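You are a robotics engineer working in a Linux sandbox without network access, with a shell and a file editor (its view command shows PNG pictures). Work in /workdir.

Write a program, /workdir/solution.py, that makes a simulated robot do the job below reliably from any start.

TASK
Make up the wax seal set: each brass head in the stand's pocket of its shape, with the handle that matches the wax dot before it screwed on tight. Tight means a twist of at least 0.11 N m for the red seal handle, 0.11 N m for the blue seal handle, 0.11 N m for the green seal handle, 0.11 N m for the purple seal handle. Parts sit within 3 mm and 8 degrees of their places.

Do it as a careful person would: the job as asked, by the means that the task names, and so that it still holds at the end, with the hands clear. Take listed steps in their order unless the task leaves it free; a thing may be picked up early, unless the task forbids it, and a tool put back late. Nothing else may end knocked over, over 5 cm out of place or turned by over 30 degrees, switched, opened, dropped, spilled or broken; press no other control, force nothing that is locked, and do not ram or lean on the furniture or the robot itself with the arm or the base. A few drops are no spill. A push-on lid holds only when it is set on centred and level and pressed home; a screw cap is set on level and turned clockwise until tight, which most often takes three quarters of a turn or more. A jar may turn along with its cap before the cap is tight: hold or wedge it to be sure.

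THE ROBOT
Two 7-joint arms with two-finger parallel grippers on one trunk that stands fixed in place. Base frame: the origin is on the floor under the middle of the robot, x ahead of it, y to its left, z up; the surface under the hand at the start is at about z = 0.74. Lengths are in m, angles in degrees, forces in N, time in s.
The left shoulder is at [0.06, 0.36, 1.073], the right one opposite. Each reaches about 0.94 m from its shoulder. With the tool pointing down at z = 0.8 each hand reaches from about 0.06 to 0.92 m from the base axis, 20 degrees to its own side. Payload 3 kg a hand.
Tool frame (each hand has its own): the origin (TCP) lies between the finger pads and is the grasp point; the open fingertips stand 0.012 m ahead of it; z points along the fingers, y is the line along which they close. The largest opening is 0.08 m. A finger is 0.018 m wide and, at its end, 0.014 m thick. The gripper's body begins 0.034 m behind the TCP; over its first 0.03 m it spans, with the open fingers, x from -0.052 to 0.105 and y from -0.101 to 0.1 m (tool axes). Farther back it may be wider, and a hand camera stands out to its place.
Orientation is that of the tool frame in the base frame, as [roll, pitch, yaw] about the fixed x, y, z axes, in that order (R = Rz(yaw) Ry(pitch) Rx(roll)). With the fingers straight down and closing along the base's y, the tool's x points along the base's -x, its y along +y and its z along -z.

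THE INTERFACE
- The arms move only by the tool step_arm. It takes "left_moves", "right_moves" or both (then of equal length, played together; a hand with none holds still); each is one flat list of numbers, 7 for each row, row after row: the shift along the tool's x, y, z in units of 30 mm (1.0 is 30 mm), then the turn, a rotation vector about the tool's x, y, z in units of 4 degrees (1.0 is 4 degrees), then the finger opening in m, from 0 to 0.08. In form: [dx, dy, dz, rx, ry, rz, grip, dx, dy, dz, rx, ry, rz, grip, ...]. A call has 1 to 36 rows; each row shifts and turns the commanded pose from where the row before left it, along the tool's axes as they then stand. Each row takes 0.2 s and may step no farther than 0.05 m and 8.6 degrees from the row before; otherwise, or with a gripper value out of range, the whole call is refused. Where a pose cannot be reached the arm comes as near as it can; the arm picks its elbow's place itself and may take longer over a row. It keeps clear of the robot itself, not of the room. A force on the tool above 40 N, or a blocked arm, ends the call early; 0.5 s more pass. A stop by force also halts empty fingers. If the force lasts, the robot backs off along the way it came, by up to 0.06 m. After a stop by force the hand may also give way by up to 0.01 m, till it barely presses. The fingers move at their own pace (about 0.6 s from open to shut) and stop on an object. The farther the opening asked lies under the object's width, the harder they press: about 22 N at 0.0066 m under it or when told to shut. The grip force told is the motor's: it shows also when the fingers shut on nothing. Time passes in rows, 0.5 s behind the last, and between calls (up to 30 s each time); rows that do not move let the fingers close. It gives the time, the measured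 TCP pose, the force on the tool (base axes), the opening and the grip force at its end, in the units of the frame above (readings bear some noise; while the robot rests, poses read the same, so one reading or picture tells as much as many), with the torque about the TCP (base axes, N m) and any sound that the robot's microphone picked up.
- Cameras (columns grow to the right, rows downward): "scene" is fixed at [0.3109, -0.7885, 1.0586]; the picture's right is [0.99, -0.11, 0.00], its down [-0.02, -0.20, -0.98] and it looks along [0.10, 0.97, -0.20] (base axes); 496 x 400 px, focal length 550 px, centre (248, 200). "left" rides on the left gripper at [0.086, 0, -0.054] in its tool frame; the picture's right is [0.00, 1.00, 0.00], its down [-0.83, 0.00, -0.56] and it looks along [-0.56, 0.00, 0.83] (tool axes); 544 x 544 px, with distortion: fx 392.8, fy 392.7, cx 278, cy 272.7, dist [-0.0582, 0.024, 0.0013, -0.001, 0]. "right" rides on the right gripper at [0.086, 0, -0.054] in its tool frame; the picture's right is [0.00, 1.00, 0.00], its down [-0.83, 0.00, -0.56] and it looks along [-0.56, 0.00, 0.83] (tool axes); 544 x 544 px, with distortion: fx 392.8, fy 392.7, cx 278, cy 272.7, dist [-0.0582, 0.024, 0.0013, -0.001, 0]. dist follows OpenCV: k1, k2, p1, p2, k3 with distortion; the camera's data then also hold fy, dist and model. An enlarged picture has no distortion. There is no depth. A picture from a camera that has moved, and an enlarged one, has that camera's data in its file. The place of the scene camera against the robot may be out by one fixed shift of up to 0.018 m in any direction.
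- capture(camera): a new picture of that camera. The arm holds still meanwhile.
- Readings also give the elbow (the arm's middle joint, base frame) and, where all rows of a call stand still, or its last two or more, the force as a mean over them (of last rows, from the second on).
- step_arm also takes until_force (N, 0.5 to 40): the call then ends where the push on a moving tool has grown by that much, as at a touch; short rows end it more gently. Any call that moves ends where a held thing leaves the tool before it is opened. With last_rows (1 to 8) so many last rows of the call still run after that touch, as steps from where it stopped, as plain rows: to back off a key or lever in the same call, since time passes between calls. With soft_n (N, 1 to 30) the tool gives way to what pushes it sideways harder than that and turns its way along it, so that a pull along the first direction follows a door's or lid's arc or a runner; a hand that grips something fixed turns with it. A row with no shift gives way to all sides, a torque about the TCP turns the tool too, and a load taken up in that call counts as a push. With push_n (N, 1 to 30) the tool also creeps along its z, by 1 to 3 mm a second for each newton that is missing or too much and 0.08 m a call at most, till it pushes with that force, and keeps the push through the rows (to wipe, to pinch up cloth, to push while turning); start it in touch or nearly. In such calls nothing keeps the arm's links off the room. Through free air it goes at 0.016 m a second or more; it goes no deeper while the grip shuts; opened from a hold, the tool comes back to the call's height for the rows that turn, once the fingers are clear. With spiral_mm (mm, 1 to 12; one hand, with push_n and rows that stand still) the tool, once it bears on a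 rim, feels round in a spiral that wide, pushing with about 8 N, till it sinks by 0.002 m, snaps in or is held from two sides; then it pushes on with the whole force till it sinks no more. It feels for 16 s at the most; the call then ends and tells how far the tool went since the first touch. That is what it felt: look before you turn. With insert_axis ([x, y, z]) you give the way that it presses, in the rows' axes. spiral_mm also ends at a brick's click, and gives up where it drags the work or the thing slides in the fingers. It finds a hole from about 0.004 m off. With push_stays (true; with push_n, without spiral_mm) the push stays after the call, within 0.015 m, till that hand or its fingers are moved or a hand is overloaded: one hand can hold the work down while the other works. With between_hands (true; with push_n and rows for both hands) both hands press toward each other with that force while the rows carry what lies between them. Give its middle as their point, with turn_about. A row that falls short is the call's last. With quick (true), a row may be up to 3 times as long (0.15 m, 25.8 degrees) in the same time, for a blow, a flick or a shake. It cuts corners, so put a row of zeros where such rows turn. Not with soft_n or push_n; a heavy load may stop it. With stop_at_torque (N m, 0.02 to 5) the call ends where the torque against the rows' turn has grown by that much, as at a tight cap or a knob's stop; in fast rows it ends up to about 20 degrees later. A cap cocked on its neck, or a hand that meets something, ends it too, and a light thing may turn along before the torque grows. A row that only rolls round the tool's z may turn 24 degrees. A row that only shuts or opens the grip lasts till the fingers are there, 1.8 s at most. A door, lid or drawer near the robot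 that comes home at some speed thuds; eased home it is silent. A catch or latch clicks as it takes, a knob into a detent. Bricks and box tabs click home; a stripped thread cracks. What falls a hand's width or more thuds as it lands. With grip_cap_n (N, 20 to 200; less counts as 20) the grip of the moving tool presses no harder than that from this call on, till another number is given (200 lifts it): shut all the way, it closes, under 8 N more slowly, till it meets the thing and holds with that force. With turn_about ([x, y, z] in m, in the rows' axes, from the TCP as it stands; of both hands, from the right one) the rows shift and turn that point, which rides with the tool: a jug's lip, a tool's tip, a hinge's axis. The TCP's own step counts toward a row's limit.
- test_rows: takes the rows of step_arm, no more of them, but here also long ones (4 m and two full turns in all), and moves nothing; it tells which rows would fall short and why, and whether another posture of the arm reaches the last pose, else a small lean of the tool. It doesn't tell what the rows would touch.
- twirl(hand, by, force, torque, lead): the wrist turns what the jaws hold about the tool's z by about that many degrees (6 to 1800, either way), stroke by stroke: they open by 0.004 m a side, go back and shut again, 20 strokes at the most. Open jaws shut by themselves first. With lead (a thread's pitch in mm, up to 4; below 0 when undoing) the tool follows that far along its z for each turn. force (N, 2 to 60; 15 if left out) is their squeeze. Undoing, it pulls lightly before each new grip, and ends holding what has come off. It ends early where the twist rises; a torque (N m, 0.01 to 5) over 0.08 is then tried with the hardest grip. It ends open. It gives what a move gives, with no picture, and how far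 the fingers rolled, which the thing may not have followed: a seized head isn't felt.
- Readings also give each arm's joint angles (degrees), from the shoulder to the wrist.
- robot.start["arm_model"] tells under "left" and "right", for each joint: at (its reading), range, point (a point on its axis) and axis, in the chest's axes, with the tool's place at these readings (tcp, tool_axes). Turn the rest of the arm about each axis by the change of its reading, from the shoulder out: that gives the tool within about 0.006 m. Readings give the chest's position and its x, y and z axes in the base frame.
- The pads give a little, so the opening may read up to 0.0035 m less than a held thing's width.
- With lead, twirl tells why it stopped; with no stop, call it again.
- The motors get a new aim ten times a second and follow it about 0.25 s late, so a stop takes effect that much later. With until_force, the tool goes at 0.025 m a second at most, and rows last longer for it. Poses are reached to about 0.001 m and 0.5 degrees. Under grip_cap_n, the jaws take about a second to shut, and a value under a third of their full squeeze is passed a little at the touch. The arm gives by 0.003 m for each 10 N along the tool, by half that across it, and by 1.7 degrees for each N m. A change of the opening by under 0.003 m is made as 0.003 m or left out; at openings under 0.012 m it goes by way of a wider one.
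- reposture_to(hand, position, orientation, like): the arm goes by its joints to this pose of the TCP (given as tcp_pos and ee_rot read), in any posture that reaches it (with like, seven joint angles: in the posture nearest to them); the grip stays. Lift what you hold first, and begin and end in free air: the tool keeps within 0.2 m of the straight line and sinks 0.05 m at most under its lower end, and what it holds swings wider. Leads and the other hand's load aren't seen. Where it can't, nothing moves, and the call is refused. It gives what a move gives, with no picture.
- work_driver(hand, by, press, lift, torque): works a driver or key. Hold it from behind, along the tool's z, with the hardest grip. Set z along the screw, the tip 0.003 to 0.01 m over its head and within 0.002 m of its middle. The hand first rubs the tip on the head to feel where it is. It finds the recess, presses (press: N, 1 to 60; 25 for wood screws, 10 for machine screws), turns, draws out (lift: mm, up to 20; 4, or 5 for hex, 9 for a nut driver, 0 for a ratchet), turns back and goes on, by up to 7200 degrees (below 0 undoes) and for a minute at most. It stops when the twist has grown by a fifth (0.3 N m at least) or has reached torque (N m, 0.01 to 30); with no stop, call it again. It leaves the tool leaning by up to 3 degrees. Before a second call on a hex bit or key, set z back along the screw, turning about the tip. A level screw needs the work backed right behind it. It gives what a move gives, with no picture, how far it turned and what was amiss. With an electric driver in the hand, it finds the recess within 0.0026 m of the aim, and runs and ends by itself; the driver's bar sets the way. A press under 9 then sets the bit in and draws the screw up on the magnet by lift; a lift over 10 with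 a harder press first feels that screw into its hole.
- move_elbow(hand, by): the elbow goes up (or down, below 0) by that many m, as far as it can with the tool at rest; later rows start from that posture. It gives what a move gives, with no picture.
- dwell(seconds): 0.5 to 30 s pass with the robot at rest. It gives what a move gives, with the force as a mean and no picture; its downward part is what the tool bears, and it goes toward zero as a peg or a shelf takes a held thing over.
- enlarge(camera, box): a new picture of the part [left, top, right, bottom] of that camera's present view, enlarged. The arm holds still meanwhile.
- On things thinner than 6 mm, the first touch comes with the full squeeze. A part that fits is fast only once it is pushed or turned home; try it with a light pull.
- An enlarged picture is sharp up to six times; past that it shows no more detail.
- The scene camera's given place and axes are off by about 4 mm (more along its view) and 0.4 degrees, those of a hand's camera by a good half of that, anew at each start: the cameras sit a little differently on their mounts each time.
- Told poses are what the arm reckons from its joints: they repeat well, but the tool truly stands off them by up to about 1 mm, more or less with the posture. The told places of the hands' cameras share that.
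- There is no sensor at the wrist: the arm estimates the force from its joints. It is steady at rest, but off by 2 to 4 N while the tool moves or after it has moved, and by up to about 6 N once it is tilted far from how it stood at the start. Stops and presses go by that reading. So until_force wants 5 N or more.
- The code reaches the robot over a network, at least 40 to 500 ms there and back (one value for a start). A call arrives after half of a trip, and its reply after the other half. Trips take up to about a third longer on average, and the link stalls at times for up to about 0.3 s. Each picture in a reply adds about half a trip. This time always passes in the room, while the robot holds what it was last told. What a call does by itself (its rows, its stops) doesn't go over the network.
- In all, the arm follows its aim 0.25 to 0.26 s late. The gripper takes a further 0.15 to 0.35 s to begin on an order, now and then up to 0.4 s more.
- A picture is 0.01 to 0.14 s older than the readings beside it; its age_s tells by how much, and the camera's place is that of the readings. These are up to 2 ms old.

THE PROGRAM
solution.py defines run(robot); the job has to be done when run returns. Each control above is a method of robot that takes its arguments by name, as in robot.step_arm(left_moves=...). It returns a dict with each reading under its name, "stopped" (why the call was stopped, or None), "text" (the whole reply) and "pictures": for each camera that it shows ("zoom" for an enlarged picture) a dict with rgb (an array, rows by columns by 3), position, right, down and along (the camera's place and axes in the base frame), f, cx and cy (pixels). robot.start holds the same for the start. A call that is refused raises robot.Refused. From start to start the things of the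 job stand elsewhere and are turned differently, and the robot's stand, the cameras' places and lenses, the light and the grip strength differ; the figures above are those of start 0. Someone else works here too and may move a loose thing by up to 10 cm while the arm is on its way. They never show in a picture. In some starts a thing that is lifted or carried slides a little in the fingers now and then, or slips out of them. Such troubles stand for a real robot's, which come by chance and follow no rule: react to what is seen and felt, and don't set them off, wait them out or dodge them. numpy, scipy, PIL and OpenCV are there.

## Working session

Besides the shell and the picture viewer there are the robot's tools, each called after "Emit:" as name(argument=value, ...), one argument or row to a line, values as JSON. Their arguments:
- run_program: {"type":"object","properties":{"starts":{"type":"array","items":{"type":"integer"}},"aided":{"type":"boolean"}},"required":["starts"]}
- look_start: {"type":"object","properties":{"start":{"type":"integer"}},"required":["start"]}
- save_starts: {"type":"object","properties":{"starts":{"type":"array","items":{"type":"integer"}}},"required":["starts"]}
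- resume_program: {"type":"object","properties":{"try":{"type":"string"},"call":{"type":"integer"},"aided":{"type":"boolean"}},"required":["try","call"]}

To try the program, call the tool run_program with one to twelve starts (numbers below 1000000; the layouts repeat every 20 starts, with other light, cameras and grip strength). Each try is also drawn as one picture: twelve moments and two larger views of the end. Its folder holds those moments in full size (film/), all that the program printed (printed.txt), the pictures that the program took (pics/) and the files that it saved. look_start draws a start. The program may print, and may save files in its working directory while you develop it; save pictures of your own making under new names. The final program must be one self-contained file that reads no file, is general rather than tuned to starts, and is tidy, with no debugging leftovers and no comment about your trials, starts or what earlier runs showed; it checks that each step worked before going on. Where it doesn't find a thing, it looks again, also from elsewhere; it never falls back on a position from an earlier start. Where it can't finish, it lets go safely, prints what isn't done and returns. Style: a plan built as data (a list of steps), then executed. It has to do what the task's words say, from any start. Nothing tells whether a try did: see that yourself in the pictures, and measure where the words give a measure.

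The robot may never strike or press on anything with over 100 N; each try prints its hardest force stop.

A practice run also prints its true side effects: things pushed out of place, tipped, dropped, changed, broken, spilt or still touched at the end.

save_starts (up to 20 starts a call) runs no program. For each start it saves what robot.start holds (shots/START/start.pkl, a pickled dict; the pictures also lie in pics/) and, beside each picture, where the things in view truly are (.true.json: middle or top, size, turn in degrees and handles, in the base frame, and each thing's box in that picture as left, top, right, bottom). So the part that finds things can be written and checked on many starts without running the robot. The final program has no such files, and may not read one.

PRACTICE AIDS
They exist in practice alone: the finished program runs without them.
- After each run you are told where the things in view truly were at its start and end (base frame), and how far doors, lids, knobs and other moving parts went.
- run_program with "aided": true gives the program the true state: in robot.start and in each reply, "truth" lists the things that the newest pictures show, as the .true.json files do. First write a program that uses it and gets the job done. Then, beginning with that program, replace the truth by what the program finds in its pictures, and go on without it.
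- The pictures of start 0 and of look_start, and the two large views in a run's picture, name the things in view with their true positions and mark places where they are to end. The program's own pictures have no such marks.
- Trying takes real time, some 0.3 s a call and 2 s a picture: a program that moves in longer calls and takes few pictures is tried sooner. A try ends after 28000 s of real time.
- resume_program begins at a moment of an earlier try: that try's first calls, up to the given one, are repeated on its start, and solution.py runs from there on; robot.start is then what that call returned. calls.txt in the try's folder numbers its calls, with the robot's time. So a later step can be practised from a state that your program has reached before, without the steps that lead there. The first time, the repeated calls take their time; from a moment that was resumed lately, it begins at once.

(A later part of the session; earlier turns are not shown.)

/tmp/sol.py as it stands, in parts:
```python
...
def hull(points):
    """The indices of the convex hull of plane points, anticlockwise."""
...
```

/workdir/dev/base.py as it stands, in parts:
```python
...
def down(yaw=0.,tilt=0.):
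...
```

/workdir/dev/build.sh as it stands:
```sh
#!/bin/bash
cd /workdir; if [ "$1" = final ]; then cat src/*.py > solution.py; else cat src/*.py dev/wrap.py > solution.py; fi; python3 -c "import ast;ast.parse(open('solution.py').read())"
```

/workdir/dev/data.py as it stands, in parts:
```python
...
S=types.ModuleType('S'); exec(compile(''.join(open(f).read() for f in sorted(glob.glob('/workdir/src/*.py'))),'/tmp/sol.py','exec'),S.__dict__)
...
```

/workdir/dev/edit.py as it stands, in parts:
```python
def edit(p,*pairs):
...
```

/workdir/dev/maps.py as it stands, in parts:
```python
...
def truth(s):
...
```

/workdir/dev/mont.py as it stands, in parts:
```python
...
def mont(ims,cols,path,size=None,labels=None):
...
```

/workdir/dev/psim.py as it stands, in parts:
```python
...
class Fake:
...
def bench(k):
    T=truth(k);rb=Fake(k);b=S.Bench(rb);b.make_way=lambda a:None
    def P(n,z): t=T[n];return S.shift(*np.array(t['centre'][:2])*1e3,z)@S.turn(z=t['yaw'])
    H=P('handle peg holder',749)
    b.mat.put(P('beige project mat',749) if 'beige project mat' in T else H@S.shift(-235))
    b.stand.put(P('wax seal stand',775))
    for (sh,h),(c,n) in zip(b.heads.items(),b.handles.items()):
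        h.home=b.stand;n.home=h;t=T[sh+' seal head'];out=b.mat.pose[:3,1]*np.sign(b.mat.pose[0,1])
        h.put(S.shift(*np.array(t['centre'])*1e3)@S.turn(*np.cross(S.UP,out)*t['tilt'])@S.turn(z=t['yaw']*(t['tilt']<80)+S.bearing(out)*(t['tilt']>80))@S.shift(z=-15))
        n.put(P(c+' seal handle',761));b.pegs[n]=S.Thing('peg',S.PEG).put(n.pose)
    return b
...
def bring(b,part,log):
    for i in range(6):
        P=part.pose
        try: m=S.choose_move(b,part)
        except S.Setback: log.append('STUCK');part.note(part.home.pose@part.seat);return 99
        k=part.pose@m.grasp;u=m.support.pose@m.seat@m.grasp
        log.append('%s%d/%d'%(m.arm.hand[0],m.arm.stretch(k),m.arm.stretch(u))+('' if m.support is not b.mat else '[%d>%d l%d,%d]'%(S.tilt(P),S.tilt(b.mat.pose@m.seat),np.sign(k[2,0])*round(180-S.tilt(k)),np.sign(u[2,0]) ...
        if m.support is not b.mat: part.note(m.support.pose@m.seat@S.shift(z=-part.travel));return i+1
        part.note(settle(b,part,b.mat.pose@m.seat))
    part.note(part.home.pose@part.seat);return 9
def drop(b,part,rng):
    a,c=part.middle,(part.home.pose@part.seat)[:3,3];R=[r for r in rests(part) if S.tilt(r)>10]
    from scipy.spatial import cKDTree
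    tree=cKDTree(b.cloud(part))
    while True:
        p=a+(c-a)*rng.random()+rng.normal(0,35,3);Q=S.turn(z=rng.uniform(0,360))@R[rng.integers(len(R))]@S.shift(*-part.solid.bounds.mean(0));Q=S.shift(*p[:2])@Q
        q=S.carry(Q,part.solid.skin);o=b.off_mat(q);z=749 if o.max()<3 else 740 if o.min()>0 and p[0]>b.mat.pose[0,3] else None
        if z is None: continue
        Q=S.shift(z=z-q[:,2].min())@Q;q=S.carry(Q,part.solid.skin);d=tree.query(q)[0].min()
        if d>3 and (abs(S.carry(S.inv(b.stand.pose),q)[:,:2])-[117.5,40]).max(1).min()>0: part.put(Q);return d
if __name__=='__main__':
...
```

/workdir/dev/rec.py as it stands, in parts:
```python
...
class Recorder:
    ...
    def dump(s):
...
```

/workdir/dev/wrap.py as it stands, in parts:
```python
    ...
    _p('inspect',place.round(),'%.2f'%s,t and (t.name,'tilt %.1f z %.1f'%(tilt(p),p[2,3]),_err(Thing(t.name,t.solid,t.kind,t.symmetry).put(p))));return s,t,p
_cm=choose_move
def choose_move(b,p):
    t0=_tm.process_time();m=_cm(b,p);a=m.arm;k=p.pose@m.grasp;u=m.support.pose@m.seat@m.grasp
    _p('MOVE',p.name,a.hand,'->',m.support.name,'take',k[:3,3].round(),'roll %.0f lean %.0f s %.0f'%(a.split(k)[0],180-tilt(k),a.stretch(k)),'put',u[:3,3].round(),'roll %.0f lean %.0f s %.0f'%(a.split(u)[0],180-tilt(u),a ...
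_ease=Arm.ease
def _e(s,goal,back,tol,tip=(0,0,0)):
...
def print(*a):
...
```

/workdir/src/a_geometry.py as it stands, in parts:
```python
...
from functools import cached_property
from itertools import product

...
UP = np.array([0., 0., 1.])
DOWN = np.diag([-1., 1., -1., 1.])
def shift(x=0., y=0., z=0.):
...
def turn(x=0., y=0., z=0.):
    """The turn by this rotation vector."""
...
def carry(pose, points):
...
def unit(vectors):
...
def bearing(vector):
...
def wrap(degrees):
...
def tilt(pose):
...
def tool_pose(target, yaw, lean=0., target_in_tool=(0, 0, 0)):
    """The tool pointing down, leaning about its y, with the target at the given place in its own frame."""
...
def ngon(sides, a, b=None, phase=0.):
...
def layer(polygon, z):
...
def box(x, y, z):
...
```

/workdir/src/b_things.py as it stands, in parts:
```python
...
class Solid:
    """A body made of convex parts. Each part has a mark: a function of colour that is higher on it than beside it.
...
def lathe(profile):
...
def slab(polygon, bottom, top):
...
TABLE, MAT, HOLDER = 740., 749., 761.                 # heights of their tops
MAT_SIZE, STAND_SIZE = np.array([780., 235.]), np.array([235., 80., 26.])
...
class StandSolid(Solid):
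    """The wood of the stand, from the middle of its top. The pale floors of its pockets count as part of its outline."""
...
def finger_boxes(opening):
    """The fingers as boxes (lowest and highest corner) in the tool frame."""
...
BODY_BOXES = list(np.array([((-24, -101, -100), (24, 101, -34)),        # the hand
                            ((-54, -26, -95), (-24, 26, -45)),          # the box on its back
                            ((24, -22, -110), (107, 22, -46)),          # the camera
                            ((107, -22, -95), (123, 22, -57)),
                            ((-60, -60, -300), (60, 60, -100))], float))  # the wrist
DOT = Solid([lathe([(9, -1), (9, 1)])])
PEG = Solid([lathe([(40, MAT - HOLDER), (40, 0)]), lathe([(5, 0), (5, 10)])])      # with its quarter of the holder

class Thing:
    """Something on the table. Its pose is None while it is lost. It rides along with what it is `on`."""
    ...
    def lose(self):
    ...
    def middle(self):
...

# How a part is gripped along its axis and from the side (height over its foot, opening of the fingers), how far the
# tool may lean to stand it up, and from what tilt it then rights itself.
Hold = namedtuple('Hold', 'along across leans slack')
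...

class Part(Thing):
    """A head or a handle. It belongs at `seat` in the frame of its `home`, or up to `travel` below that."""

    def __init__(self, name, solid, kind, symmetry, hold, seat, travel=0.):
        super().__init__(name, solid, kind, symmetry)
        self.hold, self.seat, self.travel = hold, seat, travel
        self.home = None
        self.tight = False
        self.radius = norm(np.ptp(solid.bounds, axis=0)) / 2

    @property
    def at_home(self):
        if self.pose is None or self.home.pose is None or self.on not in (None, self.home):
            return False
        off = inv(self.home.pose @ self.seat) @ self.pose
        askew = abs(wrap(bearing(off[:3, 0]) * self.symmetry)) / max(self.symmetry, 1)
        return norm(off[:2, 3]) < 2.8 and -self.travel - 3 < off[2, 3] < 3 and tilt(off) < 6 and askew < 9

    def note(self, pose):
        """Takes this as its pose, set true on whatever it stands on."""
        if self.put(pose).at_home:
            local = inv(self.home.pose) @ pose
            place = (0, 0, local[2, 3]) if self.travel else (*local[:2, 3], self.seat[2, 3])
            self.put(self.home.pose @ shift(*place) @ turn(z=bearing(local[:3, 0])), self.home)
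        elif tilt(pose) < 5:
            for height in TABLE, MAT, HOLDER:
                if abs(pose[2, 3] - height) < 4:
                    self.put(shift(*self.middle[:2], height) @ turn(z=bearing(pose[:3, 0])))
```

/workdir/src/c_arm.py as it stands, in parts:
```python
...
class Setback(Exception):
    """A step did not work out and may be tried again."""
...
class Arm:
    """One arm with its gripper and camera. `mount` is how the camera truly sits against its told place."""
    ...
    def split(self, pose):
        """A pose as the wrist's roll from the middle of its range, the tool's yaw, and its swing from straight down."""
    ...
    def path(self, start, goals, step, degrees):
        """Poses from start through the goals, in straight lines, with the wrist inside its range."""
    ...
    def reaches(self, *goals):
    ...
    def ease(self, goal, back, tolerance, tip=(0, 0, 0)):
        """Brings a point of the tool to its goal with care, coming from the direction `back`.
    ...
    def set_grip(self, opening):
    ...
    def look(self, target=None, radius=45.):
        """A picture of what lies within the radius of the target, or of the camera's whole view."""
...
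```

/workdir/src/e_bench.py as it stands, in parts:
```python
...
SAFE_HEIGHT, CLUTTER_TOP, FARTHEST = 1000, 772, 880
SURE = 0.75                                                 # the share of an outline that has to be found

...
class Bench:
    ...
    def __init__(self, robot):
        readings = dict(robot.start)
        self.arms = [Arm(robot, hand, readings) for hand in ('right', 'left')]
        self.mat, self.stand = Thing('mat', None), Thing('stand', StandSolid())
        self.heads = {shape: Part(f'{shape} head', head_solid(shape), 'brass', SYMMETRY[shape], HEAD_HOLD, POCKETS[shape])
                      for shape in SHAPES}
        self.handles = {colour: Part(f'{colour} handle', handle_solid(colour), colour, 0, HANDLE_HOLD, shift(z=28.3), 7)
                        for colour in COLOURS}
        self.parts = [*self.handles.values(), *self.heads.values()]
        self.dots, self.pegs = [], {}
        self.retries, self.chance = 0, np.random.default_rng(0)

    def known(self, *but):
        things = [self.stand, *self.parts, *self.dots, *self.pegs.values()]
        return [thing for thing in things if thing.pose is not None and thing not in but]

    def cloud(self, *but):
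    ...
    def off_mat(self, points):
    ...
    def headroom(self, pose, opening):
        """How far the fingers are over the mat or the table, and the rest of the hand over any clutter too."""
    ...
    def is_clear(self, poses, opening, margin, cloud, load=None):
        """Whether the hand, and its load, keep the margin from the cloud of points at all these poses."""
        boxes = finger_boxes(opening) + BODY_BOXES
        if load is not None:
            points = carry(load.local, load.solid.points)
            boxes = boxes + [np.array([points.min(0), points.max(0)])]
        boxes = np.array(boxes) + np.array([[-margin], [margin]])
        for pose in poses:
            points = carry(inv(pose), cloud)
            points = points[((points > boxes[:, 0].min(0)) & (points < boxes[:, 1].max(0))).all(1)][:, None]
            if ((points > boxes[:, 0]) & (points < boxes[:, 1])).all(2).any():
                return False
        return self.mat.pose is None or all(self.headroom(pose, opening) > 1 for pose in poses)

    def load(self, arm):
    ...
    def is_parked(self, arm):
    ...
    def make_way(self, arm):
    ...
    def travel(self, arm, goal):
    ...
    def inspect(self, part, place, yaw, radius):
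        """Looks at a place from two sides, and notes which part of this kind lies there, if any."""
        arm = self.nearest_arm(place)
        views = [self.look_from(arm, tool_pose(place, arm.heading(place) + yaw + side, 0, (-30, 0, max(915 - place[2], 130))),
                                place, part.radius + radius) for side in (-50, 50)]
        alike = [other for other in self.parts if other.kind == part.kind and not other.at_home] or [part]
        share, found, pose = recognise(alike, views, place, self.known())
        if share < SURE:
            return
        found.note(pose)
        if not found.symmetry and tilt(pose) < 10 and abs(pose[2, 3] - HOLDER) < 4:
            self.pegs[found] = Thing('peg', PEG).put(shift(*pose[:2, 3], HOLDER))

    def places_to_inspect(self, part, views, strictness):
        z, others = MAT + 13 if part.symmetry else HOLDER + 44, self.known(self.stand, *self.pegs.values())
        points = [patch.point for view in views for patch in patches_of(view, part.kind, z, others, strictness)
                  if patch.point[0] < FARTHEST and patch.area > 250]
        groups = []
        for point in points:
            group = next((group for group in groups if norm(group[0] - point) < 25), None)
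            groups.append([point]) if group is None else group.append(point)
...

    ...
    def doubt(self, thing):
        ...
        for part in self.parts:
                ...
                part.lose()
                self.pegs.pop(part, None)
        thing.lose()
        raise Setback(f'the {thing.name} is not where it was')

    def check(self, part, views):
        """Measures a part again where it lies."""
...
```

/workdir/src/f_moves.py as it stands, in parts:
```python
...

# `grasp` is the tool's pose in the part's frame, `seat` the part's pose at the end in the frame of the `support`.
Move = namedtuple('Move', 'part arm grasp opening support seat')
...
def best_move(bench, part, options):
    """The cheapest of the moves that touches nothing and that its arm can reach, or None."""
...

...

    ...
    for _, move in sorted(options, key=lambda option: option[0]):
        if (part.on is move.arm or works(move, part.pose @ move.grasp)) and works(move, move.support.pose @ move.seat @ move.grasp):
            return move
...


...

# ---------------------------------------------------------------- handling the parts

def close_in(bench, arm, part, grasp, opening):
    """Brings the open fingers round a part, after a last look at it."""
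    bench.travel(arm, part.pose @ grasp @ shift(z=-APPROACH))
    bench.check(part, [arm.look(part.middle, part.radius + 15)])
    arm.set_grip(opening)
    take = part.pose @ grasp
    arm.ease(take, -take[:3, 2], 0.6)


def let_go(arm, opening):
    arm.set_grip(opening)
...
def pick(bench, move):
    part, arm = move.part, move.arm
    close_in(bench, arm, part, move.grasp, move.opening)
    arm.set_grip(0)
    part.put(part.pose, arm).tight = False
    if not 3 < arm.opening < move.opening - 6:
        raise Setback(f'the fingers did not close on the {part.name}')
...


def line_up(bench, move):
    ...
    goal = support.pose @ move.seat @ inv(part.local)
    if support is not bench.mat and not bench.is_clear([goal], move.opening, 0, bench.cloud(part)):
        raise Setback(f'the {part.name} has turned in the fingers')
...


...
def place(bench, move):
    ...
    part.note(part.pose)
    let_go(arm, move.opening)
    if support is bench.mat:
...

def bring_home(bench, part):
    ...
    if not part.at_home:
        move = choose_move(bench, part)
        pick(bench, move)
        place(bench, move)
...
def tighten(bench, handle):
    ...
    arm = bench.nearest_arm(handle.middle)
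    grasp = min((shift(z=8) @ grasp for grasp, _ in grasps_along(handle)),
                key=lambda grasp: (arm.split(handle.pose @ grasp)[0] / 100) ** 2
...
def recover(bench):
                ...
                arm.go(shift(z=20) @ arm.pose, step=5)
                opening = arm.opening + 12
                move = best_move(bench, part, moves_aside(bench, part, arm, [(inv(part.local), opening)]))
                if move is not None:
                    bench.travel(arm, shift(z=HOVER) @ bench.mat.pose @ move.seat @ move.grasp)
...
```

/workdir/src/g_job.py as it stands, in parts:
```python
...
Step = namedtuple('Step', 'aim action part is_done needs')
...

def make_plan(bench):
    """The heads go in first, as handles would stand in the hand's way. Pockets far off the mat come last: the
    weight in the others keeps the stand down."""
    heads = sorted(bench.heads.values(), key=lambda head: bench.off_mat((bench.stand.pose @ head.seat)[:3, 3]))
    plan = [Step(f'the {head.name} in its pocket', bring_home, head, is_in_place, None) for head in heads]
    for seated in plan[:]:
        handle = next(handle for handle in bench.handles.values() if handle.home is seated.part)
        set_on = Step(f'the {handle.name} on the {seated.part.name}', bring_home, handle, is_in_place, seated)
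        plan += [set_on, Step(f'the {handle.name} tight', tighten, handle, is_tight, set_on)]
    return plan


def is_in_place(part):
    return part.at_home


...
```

```bash
cd /workdir && grep -h "DROP\| sb " runs/018*/trace.txt | cut -c1-150; cd dev; python3 - <<'E'
from data import *
import os
ims=[]
for d in sorted(glob.glob('/workdir/runs/018*')):
    f=sorted(glob.glob(d+'/pics/*_zoom.png'),key=lambda f:int(os.path.basename(f).split('_')[0]))[-1];ims.append(cv2.imread(f)[60:484,60:484,::-1])
mont(ims,4,'../v/a.png',400)
E
```

```text
  83  184 DROP red handle [698. -93. 821.] moved [-19.  32.] z 761.0 tilt 84 found true-err [-0.5  1.4  4.1] yaw 0 tilt 84
 118  247 DROP purple handle [629. -51. 816.] moved [ -5. -16.] z 788.0 tilt 0 found true-err [0.4 0.1 0.2] yaw 0 tilt 0
 153  307 DROP green handle [682. -61. 821.] moved [ -1. -24.] z 772.0 tilt 66 found true-err [-0.8  0.5  1.2] yaw 0 tilt 66
 181  349 DROP blue handle [694. -21. 830.] moved [ 32. -14.] z 786.0 tilt 83 found true-err [-0.  -0.1  0.1] yaw 0 tilt 83
  86  205 DROP purple handle [ 424. -170.  825.] moved [ 26. -44.] z 769.0 tilt 71 found true-err [ 1.1 -1.  -1.9] yaw 0 tilt 71
 121  274 DROP red handle [ 456. -110.  819.] moved [  0. -27.] z 814.0 tilt 0 found true-err [0.1 0.  0.2] yaw 0 tilt 0
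 157  345 DROP blue handle [ 410. -241.  810.] moved [ -4. -27.] z 800.0 tilt 0 found true-err [-0.1 -0.2  0.2] yaw 0 tilt 0
 192  409 DROP green handle [ 459. -269.  808.] moved [  3. -34.] z 800.0 tilt 0 found true-err [0.5 0.2 0.2] yaw 0 tilt 0
  87  200 DROP purple handle [ 564. -125.  824.] moved [ -4. -12.] z 788.0 tilt 0 found true-err [3.6 1.1 2. ] yaw 0 tilt 0
 129  280 DROP red handle [596. -66. 819.] moved [54. 23.] z 761.0 tilt 84 found true-err [-0.5 -0.3  1. ] yaw 0 tilt 84
 167  350 DROP blue handle [ 552. -172.  813.] moved [ -2. -10.] z 800.0 tilt 0 found true-err [-0.3 -0.5  0.2] yaw 0 tilt 0
 202  414 DROP green handle [ 596. -225.  808.] moved [ -0. -11.] z 800.0 tilt 0 found true-err [ 0.7 -0.6  0.2] yaw 0 tilt 0
 101  260 DROP red handle [ 559. -130.  821.] moved [-4. -4.] z 788.0 tilt 0 found true-err [-0.2 -0.2  0.2] yaw 0 tilt 0
 135  331 DROP purple handle [ 442. -112.  819.] moved [-41.  -0.] z 761.0 tilt 84 found true-err [ 0.5 -0.4 -0.9] yaw 0 tilt 84
 177  418 DROP green handle [ 498. -202.  812.] moved [  1. -26.] z 800.0 tilt 0 found true-err [ 0.2 -0.2  0.2] yaw 0 tilt 0
 212  492 DROP blue handle [ 480. -181.  815.] moved [41. 28.] z 766.0 tilt 97 found true-err [ 0.1 -0.4 -0.2] yaw 0 tilt 97
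 135  314 DROP red handle [672.  66. 824.] moved [ 29. -14.] z 752.0 tilt 85 found true-err [ 0.1  1.9 -1.3] yaw 0 tilt 85
 170  377 DROP purple handle [537.  -2. 817.] moved [ -3. -20.] z 788.0 tilt 0 found true-err [-0.6  1.1  0.2] yaw 0 tilt 0
 205  439 DROP green handle [ 598. -125.  807.] moved [  1. -13.] z 800.0 tilt 0 found true-err [0.6 0.6 0.2] yaw 0 tilt 0
 240  501 DROP blue handle [584. -50. 815.] moved [ -6. -14.] z 788.0 tilt 0 found true-err [0.1 0.6 0.2] yaw 0 tilt 0
  98  225 DROP purple handle [538. -83. 816.] moved [ -2. -27.] z 814.0 tilt 0 found true-err [-1.1  0.8  1.1] yaw 0 tilt 0
 133  286 DROP red handle [ 555. -150.  816.] moved [-7. 11.] z 788.0 tilt 0 found true-err [-1.1  0.5  0.2] yaw 0 tilt 0
 146  302 sb the right hand did not get through (stopped in row 6 (right hand): the held thing left the tool; the commanded pose is now the measured o
 153  315 DROP blue handle [0. 0. 0.] moved [ 562. -290.] z 773.0 tilt 84 found true-err [-0.3  0.9 -1.1] yaw 0 tilt 84
 188  381 DROP green handle [ 579. -225.  806.] moved [  2. -13.] z 800.0 tilt 0 found true-err [-0.4  0.5  0.2] yaw 0 tilt 0
  86  190 DROP red handle [559. -22. 827.] moved [  5. -16.] z 788.0 tilt 0 found true-err [-0.5  0.5  0.2] yaw 0 tilt 0
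 121  251 DROP purple handle [ 573. -115.  808.] moved [-13.  47.] z 761.0 tilt 84 found true-err [ 0.3 -0.1 -0.2] yaw 0 tilt 84
 156  313 DROP green handle [ 616. -146.  812.] moved [ -5. -24.] z 800.0 tilt 0 found true-err [-0.1  0.   0.2] yaw 0 tilt 0
 191  374 DROP blue handle [ 561. -120.  815.] moved [ -5. -17.] z 800.0 tilt 0 found true-err [-0.  -1.   0.2] yaw 0 tilt 0
```

View /workdir/v/a.png

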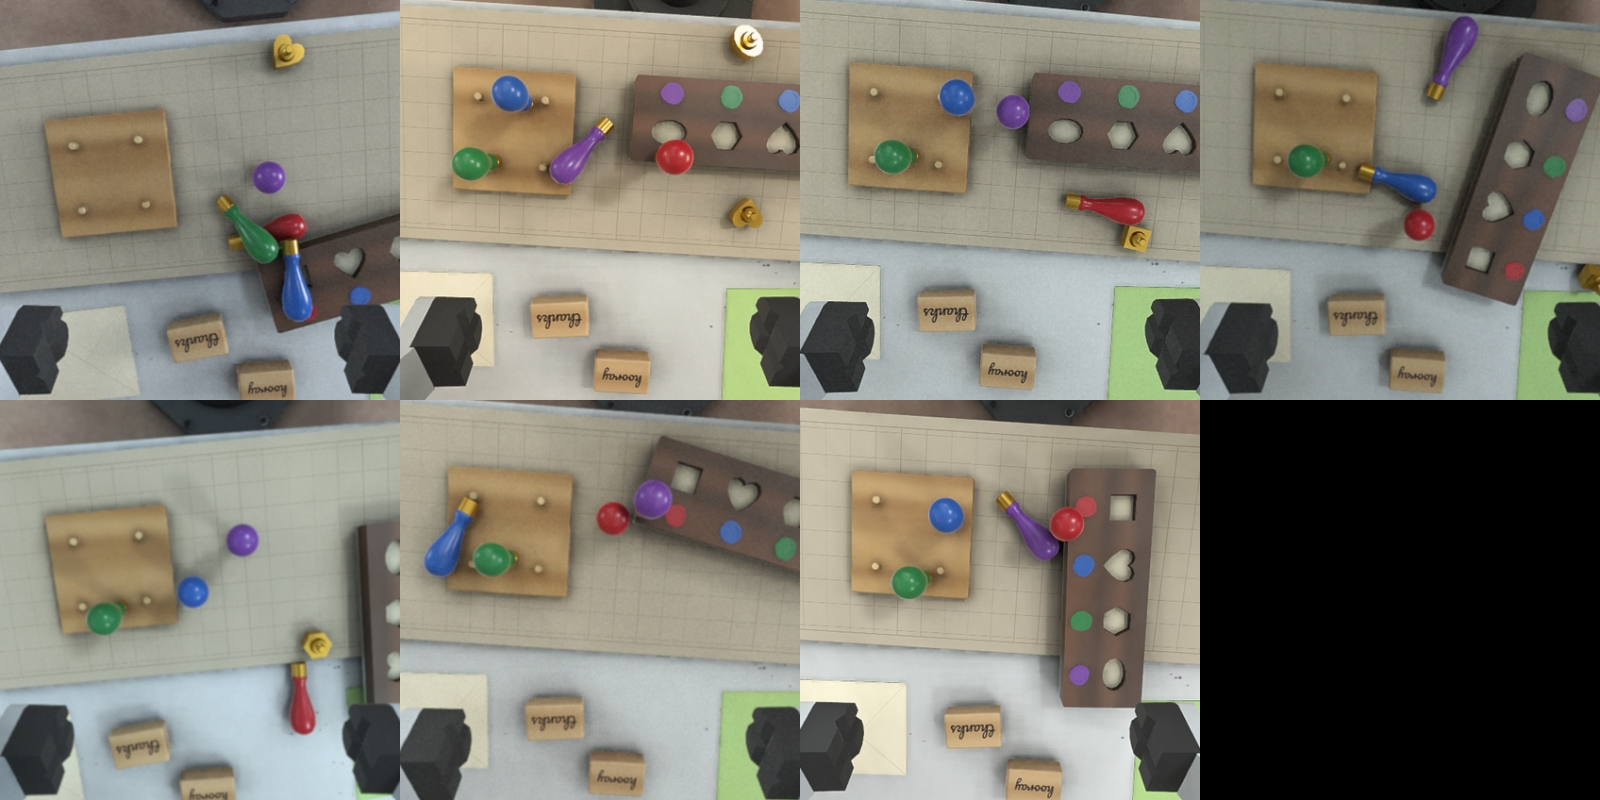

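```bash
cd /workdir
cd dev; python3 - <<'E'
from maps import truth
import pickle,numpy as np
np.set_printoptions(precision=3,suppress=True,linewidth=200)
T=truth(11);print(T['handle peg holder'],T['red seal handle'])
m=pickle.load(open('../shots/11/start.pkl','rb'))['arm_model']['left']
for k in m: print(k,np.array(m[k]).tolist())
E
cd ..; python3 - <<'E'
import sys;sys.path.insert(0,'dev')
from edit import edit
edit('src/f_moves.py',(("# `grasp` is the tool's pose","# ---------------------------------------------------------------- handling"),'''# A grasp's pose is the tool's in the part's frame; a move's seat is the part's pose at the end in the support's frame.
Grasp = namedtuple('Grasp', 'pose opening cost')
Move = namedtuple('Move', 'part arm grasp support seat cost')
APPROACH, HOVER, LONGEST_STRETCH = 50, 40, 790


def strain(arm, pose):
    """How awkward a pose is for an arm (infinite: out of its range)."""
    stretch, roll = arm.stretch(pose), abs(arm.split(pose)[0])
    if stretch > LONGEST_STRETCH or roll > 145:
        return np.inf
    backwards = max(-pose[:3, 2] @ unit((pose[:3, 3] - arm.shoulder) * [1, 1, 0]), 0)
    return (max(stretch - 680, 0) / 40) ** 2 + (roll / 100) ** 2 + 8 * backwards ** 2 + 6 * abs(pose[2, 1])


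def grasps_along(part):
    height, opening = part.hold.along
    return [Grasp(shift(z=height) @ turn(z=spin) @ DOWN, opening, 0.) for spin in range(0, 360, 15)]


def tilt_in_hand(grasp, lean):
    return tilt(DOWN @ turn(y=lean) @ inv(grasp))


class Planner:
    """Finds the next move of a part: to its place if a hand can do that in one go, else upright on the mat, else
    out of its corner to where it can be stood up."""

    def __init__(self, bench, part):
        self.bench, self.part, self.cloud, self.verdicts = bench, part, bench.cloud(part), {}

    def choose(self):
        pose = self.part.pose
        along = [grasp for grasp in grasps_along(self.part) if tilt(pose) < 50 and self.fits(pose @ grasp.pose, grasp.opening)]
        move = self.first(self.moves_home(along)) or self.first(self.moves_aside(along + self.grasps_to_stand(pose)))
        if move is None:
            moves = self.moves_aside(self.grasps_across(pose, self.part.hold.across, (0, -20, 20, -45, 45, 90)))
            move = self.first(filter(self.leads_on, moves)) or self.first(moves)
        return move

    def fits(self, pose, opening):
        """Whether the hand can get to this pose and away again without touching anything."""
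        way = [pose @ shift(z=-back) for back in (0, 12, 25, APPROACH)] + [shift(z=up) @ pose for up in (15, HOVER)]
        return self.bench.is_clear(way, opening, 1.5, self.cloud)

    def works(self, arm, pose, opening):
        key = arm, pose.round(1).tobytes()
        if key not in self.verdicts:
            self.verdicts[key] = self.fits(pose, opening)
            if self.verdicts[key]:
                self.bench.make_way(arm)
                self.verdicts[key] = arm.reaches(pose @ shift(z=-APPROACH), pose, shift(z=HOVER) @ pose)
        return self.verdicts[key]

    def first(self, moves):
        for move in moves:
            poses = [self.part.pose] * (self.part.on is not move.arm) + [move.support.pose @ move.seat]
            if all(self.works(move.arm, pose @ move.grasp.pose, move.grasp.opening) for pose in poses):
                return move
        return None

    def ranked(self, moves):
        """The cheapest first. After setbacks the order is shuffled a little, so that they are not simply repeated."""
        bench = self.bench
        return sorted((move for move in moves if move.cost < np.inf), key=lambda move: (
            move.cost + 0.5 * bench.is_parked(move.arm) + min(bench.retries, 2) * bench.chance.random()))

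    def standing_lean(self, grasp):
        """The lean of the tool from which the part, let go, will stand; None if there is none."""
        axis = inv(grasp)[:3, 2]
        lean = np.clip(np.degrees(np.arctan2(axis[0], -axis[2])), *self.part.hold.leans)
        return lean if tilt_in_hand(grasp, lean) < self.part.hold.slack and grasp[2, 3] > self.part.hold.across[0] - 9 else None

    def grasps_across(self, pose, heights, skews, suits=lambda grasp: True):
        """The grasps that fit round the part at this pose with the fingers closing level, each as deep as it can be."""
        grasps = []
        for height, flip, skew, lean in product(heights, (0, 180), skews, range(-30, 51, 10)):
            for lift in range(0, 9, 2):
                take = tool_pose(carry(pose, (0, 0, height)) + lift * UP, bearing(pose[:3, 2]) + flip + skew, lean)
                skin = carry(inv(take) @ pose, self.part.solid.skin)
                opening = 2 * abs(skin[abs(skin[:, 0]) < 13, 1]).max() + 8
                if opening <= 80 and suits(inv(pose) @ take) and self.fits(take, opening):
                    grasps.append(Grasp(inv(pose) @ take, opening, heights.index(height) + lift / 4 + abs(skew) / 5))
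                    break
        return grasps

    def grasps_to_stand(self, pose):
        return self.grasps_across(pose, self.part.hold.across[:1], (0,), lambda grasp: self.standing_lean(grasp) is not None)

    def leads_on(self, move):
        pose = move.support.pose @ move.seat
        return any(strain(arm, pose @ grasp.pose) < 3 for grasp in self.grasps_to_stand(pose) for arm in self.bench.arms)

    def moves_home(self, grasps):
        part, moves = self.part, []
        for arm, grasp in product(self.bench.arms, grasps):
            take = part.pose @ grasp.pose
            for spin in range(0, 360, 360 // (part.symmetry or 24)) if strain(arm, take) < np.inf else ():
                seat = part.seat @ turn(z=spin)
                put = part.home.pose @ seat @ grasp.pose
                view = 1.5 * (put[:3, 0] @ self.bench.stand.pose[:3, 0]) ** 2
                turning = abs(arm.split(put)[1] - arm.split(take)[1]) / 200
                moves.append(Move(part, arm, grasp, part.home, seat, strain(arm, take) + strain(arm, put) + view + turning))
        return self.ranked(moves)

    @cached_property
    def spots(self):
        """Free places on the mat with their costs: best with room round them, near the part and in reach of both hands."""
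        own = np.stack(np.meshgrid(*[np.arange(45 - half, half - 44, 24) for half in MAT_SIZE / 2]), -1).reshape(-1, 2)
        points = carry(self.bench.mat.pose, layer(own, 0))
        room = cKDTree(self.cloud[:, :2]).query(points[:, :2])[0]
        stretch = np.max([norm((points - arm.shoulder)[:, :2], axis=1) for arm in self.bench.arms], axis=0)
        costs = np.maximum(75 - room, 0) / 15 + np.clip(stretch - 690, 0, 100) / 25 + norm(points - self.part.middle, axis=1) / 300
        spots = []
        for i in np.argsort(costs):
            if room[i] > self.part.radius + 6 and len(spots) < 14 and all(norm(points[i] - spot) > 60 for spot, _ in spots):
                spots.append((points[i], costs[i]))
        return spots

    def moves_aside(self, grasps):
        """Moves that put the part on the mat: upright where the grasp allows it, else lying flat."""
        part, mat, moves = self.part, self.bench.mat, []
        for arm in [part.on] if part.on in self.bench.arms else self.bench.arms:
            options = []
            for grasp in grasps:
                lean = self.standing_lean(grasp.pose)
                if lean is None:
                    lean = min(range(-30, 51, 10), key=lambda lean: abs(tilt_in_hand(grasp.pose, lean) - 88))
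                left = min(tilt_in_hand(grasp.pose, lean) / part.hold.slack, 1)
                options.append((grasp.cost + strain(arm, part.pose @ grasp.pose) + 6 * left ** 2 + (lean / 60) ** 2, lean, grasp))
            options = sorted((option for option in options if option[0] < np.inf), key=lambda option: option[0])[:4]
            for (cost, lean, grasp), (spot, extra), yaw in product(options, self.spots, range(0, 360, 20)):
                put = tool_pose(spot, yaw, lean, carry(inv(grasp.pose), part.solid.bounds.mean(0)))
                put = shift(z=MAT - carry(put @ inv(grasp.pose), part.solid.points)[:, 2].min()) @ put
                put = shift(z=np.clip(1.5 - self.bench.headroom(put, grasp.opening), 0, 4)) @ put
                moves.append(Move(part, arm, grasp, mat, inv(mat.pose) @ put @ inv(grasp.pose), cost + extra + strain(arm, put)))
        return self.ranked(moves)


'''),
("""def close_in(bench, arm, part, grasp, opening):
    \"\"\"Brings the open fingers round a part, after a last look at it.\"\"\"
    bench.travel(arm, part.pose @ grasp @ shift(z=-APPROACH))
    bench.check(part, [arm.look(part.middle, part.radius + 15)])
    arm.set_grip(opening)
    take = part.pose @ grasp
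    arm.ease(take, -take[:3, 2], 0.6)


""",""),
("""    part, arm = move.part, move.arm
    close_in(bench, arm, part, move.grasp, move.opening)
""","""    \"\"\"Takes a last look at the part, grips it and lifts it.\"\"\"
    part, arm, grasp = move.part, move.arm, move.grasp
    bench.travel(arm, part.pose @ grasp.pose @ shift(z=-APPROACH))
    bench.check(part, [arm.look(part.middle, part.radius + 15)])
    arm.set_grip(grasp.opening)
    take = part.pose @ grasp.pose
    arm.ease(take, -take[:3, 2], 0.6)
"""),
("if not 3 < arm.opening < move.opening - 6:","if not 3 < arm.opening < grasp.opening - 4:"),
("bench.is_clear([goal], move.opening, 0","bench.is_clear([goal], move.grasp.opening, 0"),
("let_go(arm, move.opening)","let_go(arm, move.grasp.opening + 8 * (support is bench.mat))"),
("""        move = choose_move(bench, part)
""","""        move = Planner(bench, part).choose()
        if move is None:
            part.lose()
            raise Setback(f'no hand can get at the {part.name}')
"""),
("shift(z=8) @ grasp for grasp, _ in grasps_along(handle)","shift(z=8) @ grasp.pose for grasp in grasps_along(handle)"),
("""                opening = arm.opening + 12
                move = best_move(bench, part, moves_aside(bench, part, arm, [(inv(part.local), opening)]))
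""","""                planner = Planner(bench, part)
                move = planner.first(planner.moves_aside([Grasp(inv(part.local), arm.opening + 12, 0.)]))
"""),
("@ move.seat @ move.grasp)","@ move.seat @ move.grasp.pose)"),
)
edit('src/b_things.py',
("""                            ((-60, -60, -300), (60, 60, -100))], float))  # the wrist
""","""                            ((-60, -60, -300), (60, 60, -100)),         # the wrist
                            ((-125, -70, -265), (125, 70, -170))], float))
"""),
("PEG = Solid([lathe([(40, MAT - HOLDER), (40, 0)]), lathe([(5, 0), (5, 10)])])      # with its quarter of the holder",
"""PEGS = ngon(4, 45.25, phase=0.5)
PEG_HOLDER = Solid([box((-60, 60), (-60, 60), (MAT - HOLDER, 0))] + [slab(peg + ngon(8, 4), 0, 10) for peg in PEGS])"""),
(("\n# How a part is gripped","\n\nclass Part"),"""# How a part is gripped along its axis (height over its foot, opening of the fingers) and from the side (heights, the
# best first), how far the tool may lean to stand it up, and from what tilt it then rights itself.
Hold = namedtuple('Hold', 'along across leans slack')
HEAD_HOLD = Hold((29.4, 28), (12,), (-30, 50), 42)
HANDLE_HOLD = Hold((62, 38), (62, 9, 24), (-48, 62), 5)
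"""))
edit('src/e_bench.py',
("self.mat, self.stand = Thing('mat', None), Thing('stand', StandSolid())","self.mat, self.stand, self.holder = Thing('mat', None), Thing('stand', StandSolid()), Thing('holder', PEG_HOLDER)"),
("self.dots, self.pegs = [], {}","self.dots = []"),
("things = [self.stand, *self.parts, *self.dots, *self.pegs.values()]","things = [self.stand, self.holder, *self.parts, *self.dots]"),
("""            boxes = boxes + [np.array([points.min(0), points.max(0)])]
""","""            across = norm(points[:, :2], axis=1).max()
            boxes = boxes + [[(-across, -across, points[:, 2].min()), (across, across, points[:, 2].max())]]
"""),
("""        boxes = finger_boxes(opening) + BODY_BOXES
        if load""","""        if self.mat.pose is not None and any(self.headroom(pose, opening) < 1 for pose in poses):
            return False
        boxes = finger_boxes(opening) + BODY_BOXES
        if load"""),
("        return self.mat.pose is None or all(self.headroom(pose, opening) > 1 for pose in poses)","        return True"),
("""        if share < SURE:
            return
        found.note(pose)
        if not found.symmetry and tilt(pose) < 10 and abs(pose[2, 3] - HOLDER) < 4:
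            self.pegs[found] = Thing('peg', PEG).put(shift(*pose[:2, 3], HOLDER))
""","""        if share > SURE:
            found.note(pose)
            self.note_holder()

    def note_holder(self):
        \"\"\"Two handles on opposite pegs tell where the holder is.\"\"\"
        feet = [handle.pose[:3, 3] for handle in self.handles.values() if handle.pose is not None and handle.pose[2, 3] == HOLDER]
        for a, b in combinations(feet, 2):
            if abs(norm(a - b) - norm(PEGS[0] - PEGS[2])) < 2.5:
                self.holder.put(shift(*(a + b) / 2) @ turn(z=bearing(a - b) + 45))
"""),
("self.known(self.stand, *self.pegs.values())","self.known(self.stand, self.holder)"),
("                self.pegs.pop(part, None)\n",""),
("SURE = 0.75 ","SURE = 0.7  "))
edit('src/a_geometry.py',("import product","import combinations, product"))
edit('dev/psim.py',(";b.pegs[n]=S.Thing('peg',S.PEG).put(n.pose)",";b.note_holder()"),
("""        try: m=S.choose_move(b,part)
        except S.Setback: log""","""        m=S.Planner(b,part).choose()
        if m is None: log"""),("k=part.pose@m.grasp;u=m.support.pose@m.seat@m.grasp","k=part.pose@m.grasp.pose;u=m.support.pose@m.seat@m.grasp.pose"),
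("""        if z is None: continue
""","""        for t,half,top in((b.stand,[117,40],775),(b.holder,[60,60],761)):
            if (abs(S.carry(S.inv(t.pose),p)[:2])-half).max()<-8: z=top
        if z is None: continue
"""),
("""d=tree.query(q)[0].min()
        if d>3 and (abs(S.carry(S.inv(b.stand.pose),q)[:,:2])-[117.5,40]).max(1).min()>0:""","""cl=b.cloud(part);d=cKDTree(cl[cl[:,2]>z+1]).query(q)[0].min()
        if d>2 and (z==775 or (abs(S.carry(S.inv(b.stand.pose),q)[:,:2])-[117.5,40]).max(1).min()>0):"""))
edit('dev/wrap.py',("""_cm=choose_move
def choose_move(b,p):
    t0=_tm.process_time();m=_cm(b,p);a=m.arm;k=p.pose@m.grasp;u=m.support.pose@m.seat@m.grasp
""","""_cm=Planner.choose
def _choose(s):
    t0=_tm.process_time();m=_cm(s);p=s.part
    if m is None: return None
    a=m.arm;k=p.pose@m.grasp.pose;u=m.support.pose@m.seat@m.grasp.pose
"""),("_ease=Arm.ease","Planner.choose=_choose\n_ease=Arm.ease"),("'rest %.0f'%tilt(m.support.pose@m.seat)","'rest %.0f g %.1f op %.0f'%(tilt(m.support.pose@m.seat),m.grasp.cost,m.grasp.opening)"))
edit('src/g_job.py',(("def make_plan","def is_in_place"),'''def make_plan(bench):
    """The heads go in first, as handles would stand in the hand's way. Pockets far off the mat come last: the
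    weight in the others keeps the stand down. Of the handles, the nearest go first, so none has to go over another."""
    heads = sorted(bench.heads.values(), key=lambda head: bench.off_mat((bench.stand.pose @ head.seat)[:3, 3]))
    handles = sorted(bench.handles.values(), key=lambda handle: (
        np.inf if handle.pose is None else norm(handle.middle - bench.stand.middle)))
    seated = {head: Step(f'the {head.name} in its pocket', bring_home, head, is_in_place, None) for head in heads}
    plan = list(seated.values())
    for handle in handles:
        set_on = Step(f'the {handle.name} on the {handle.home.name}', bring_home, handle, is_in_place, seated[handle.home])
        plan += [set_on, Step(f'the {handle.name} tight', tighten, handle, is_tight, set_on)]
    return plan


'''))
E
cd dev && export OMP_NUM_THREADS=1 && (python3 psim.py plain > /tmp/a.txt 2>&1 & python3 psim.py drop > /tmp/b.txt 2>&1; wait; cat /tmp/a.txt /tmp/b.txt | cut -c1-260)
```

```text
{'name': 'handle peg holder', 'centre': [0.622, -0.157, 0.76], 'size': [0.12, 0.12, 0.022], 'yaw': -93.0, 'tilt': 0, 'foot_top_z': [0.749, 0.77]} {'name': 'red seal handle', 'centre': [0.655, -0.126, 0.8], 'size': [0.028, 0.028, 0.079], 'yaw': 177.0, 'tilt': 0, 'foot_top_z': [0.761, 0.84]}
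at [5.94, -12.13, 5.41, 129.45, 1.29, 62.65, 10.63]
range [[-164.0, 164.0], [-99.0, 99.0], [-164.0, 164.0], [6.0, 174.0], [-164.0, 164.0], [-33.0, 179.0], [-209.0, 119.0]]
point [[0.06, 0.36, 0.0], [0.06, 0.36, 0.0], [-0.006, 0.3669, 0.3089], [0.073, 0.3508, 0.3262], [0.4451, 0.279, 0.2229], [0.4451, 0.279, 0.2229], [0.5316, 0.2628, 0.1159]]
axis [[0.0, 0.0, -1.0], [0.1035, 0.9946, 0.0], [0.209, -0.0217, -0.9777], [0.1947, 0.9807, 0.0198], [-0.8728, 0.164, 0.4597], [0.1846, 0.9828, -0.0002], [0.0003, 0.0001, 1.0]]
slides [False, False, False, False, False, False, False]
tcp [0.5315, 0.2628, 0.0159]
tool_axes [[-1.0, 0.0001, 0.0003], [0.0001, 1.0, -0.0001], [-0.0003, -0.0001, -1.0]]
0 squ:l693/513[90>30 l-10,50] l502/540 | hex:l725/480[90>30 l-10,50] l449/589 2s
5 hex:l679/463[46>0 l20,-26] r678/476 3s
6 hea:l694/476[30>0 l0,-30] l508/625 2s
11 hex:l687/588[27>17 l-20,-30] l670/618 | squ:l691/524[36>16 l-10,-30] l575/720 | gre:r617/669[0>0 l0,0] l679/614 3s
17 hea:l699/670[26>0 l0,-26] r691/579 2s
head {1: 73, 2: 7}
handle {1: 79, 2: 1}
34s
2 hea:d75 t136 r698/515[135>115 l-10,-30] r575/515[135>105 l0,-30] l596/687[89>10 l-30,50] l638/737 9s
5 pur:d2 t85 STUCK 11s
7 pur:d4 t85 STUCK 2s
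8 pur:d2 t85 STUCK 9s
17 gre:d11 t85 STUCK 5s
head {2: 12, 3: 8, 4: 1}
handle {2: 15, 3: 17, 99: 4}
91s
```

```bash
cd /workdir/dev && cat > pstuck.py <<'E'
from psim import *
def top(b,p):
    im=np.full((200,200,3),255,np.uint8);c=p.middle
    for t in sorted(b.known(),key=lambda t:t.middle[2]+100*(t is p)):
        for part in t.solid.parts:
            q=(S.carry(t.pose,part)-c)[:,1::-1]*-.7+100;q=q[S.hull(q)].round().astype(np.int32)
            cv2.fillPoly(im,[q],(255,0,0) if t is p else (0,0,255) if 'handle' in t.name else (220,180,0) if 'head' in t.name else (120,90,70) if t is b.stand else (200,190,170));cv2.polylines(im,[q],True,(0,0,0),1) if t is b.holder else 0
    return cv2.rectangle(im,(0,0),(199,199),(0,0,0))
if __name__=='__main__':
  rng=np.random.default_rng(int(sys.argv[1]));out=[];n=[0,0]
  for k in list(range(20))*2:
    b=bench(k)
    for st in S.make_plan(b):
        if st.action is not S.bring_home: continue
        p=st.part
        if rng.random()<(.4 if p.symmetry else .8):
            drop(b,p,rng);P=S.Planner(b,p);n[not p.symmetry]+=1
            if not any(any(S.strain(a,p.pose@g.pose)<99 for g in P.grasps_across(p.pose,(h,),(sk,)) for a in b.arms) for sk in (0,-20,20,-45,45,90) for h in p.hold.across):
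                out.append((k,p.name,{t.name:t.pose for t in b.parts},top(b,p)))
        p.note(p.home.pose@p.seat@S.shift(z=-p.travel))
  print(n,len(out));pickle.dump(out,open('/workdir/v/stuck%s.pkl'%sys.argv[1],'wb'))
E
export OMP_NUM_THREADS=1; python3 pstuck.py 1 & python3 pstuck.py 2; wait; python3 -c "
from data import *
o=pickle.load(open('../v/stuck1.pkl','rb'))+pickle.load(open('../v/stuck2.pkl','rb'));mont([x[3] for x in o][:40],8,'../v/a.png',170)"
```

```text
[60, 126] 9
[76, 123] 15
```

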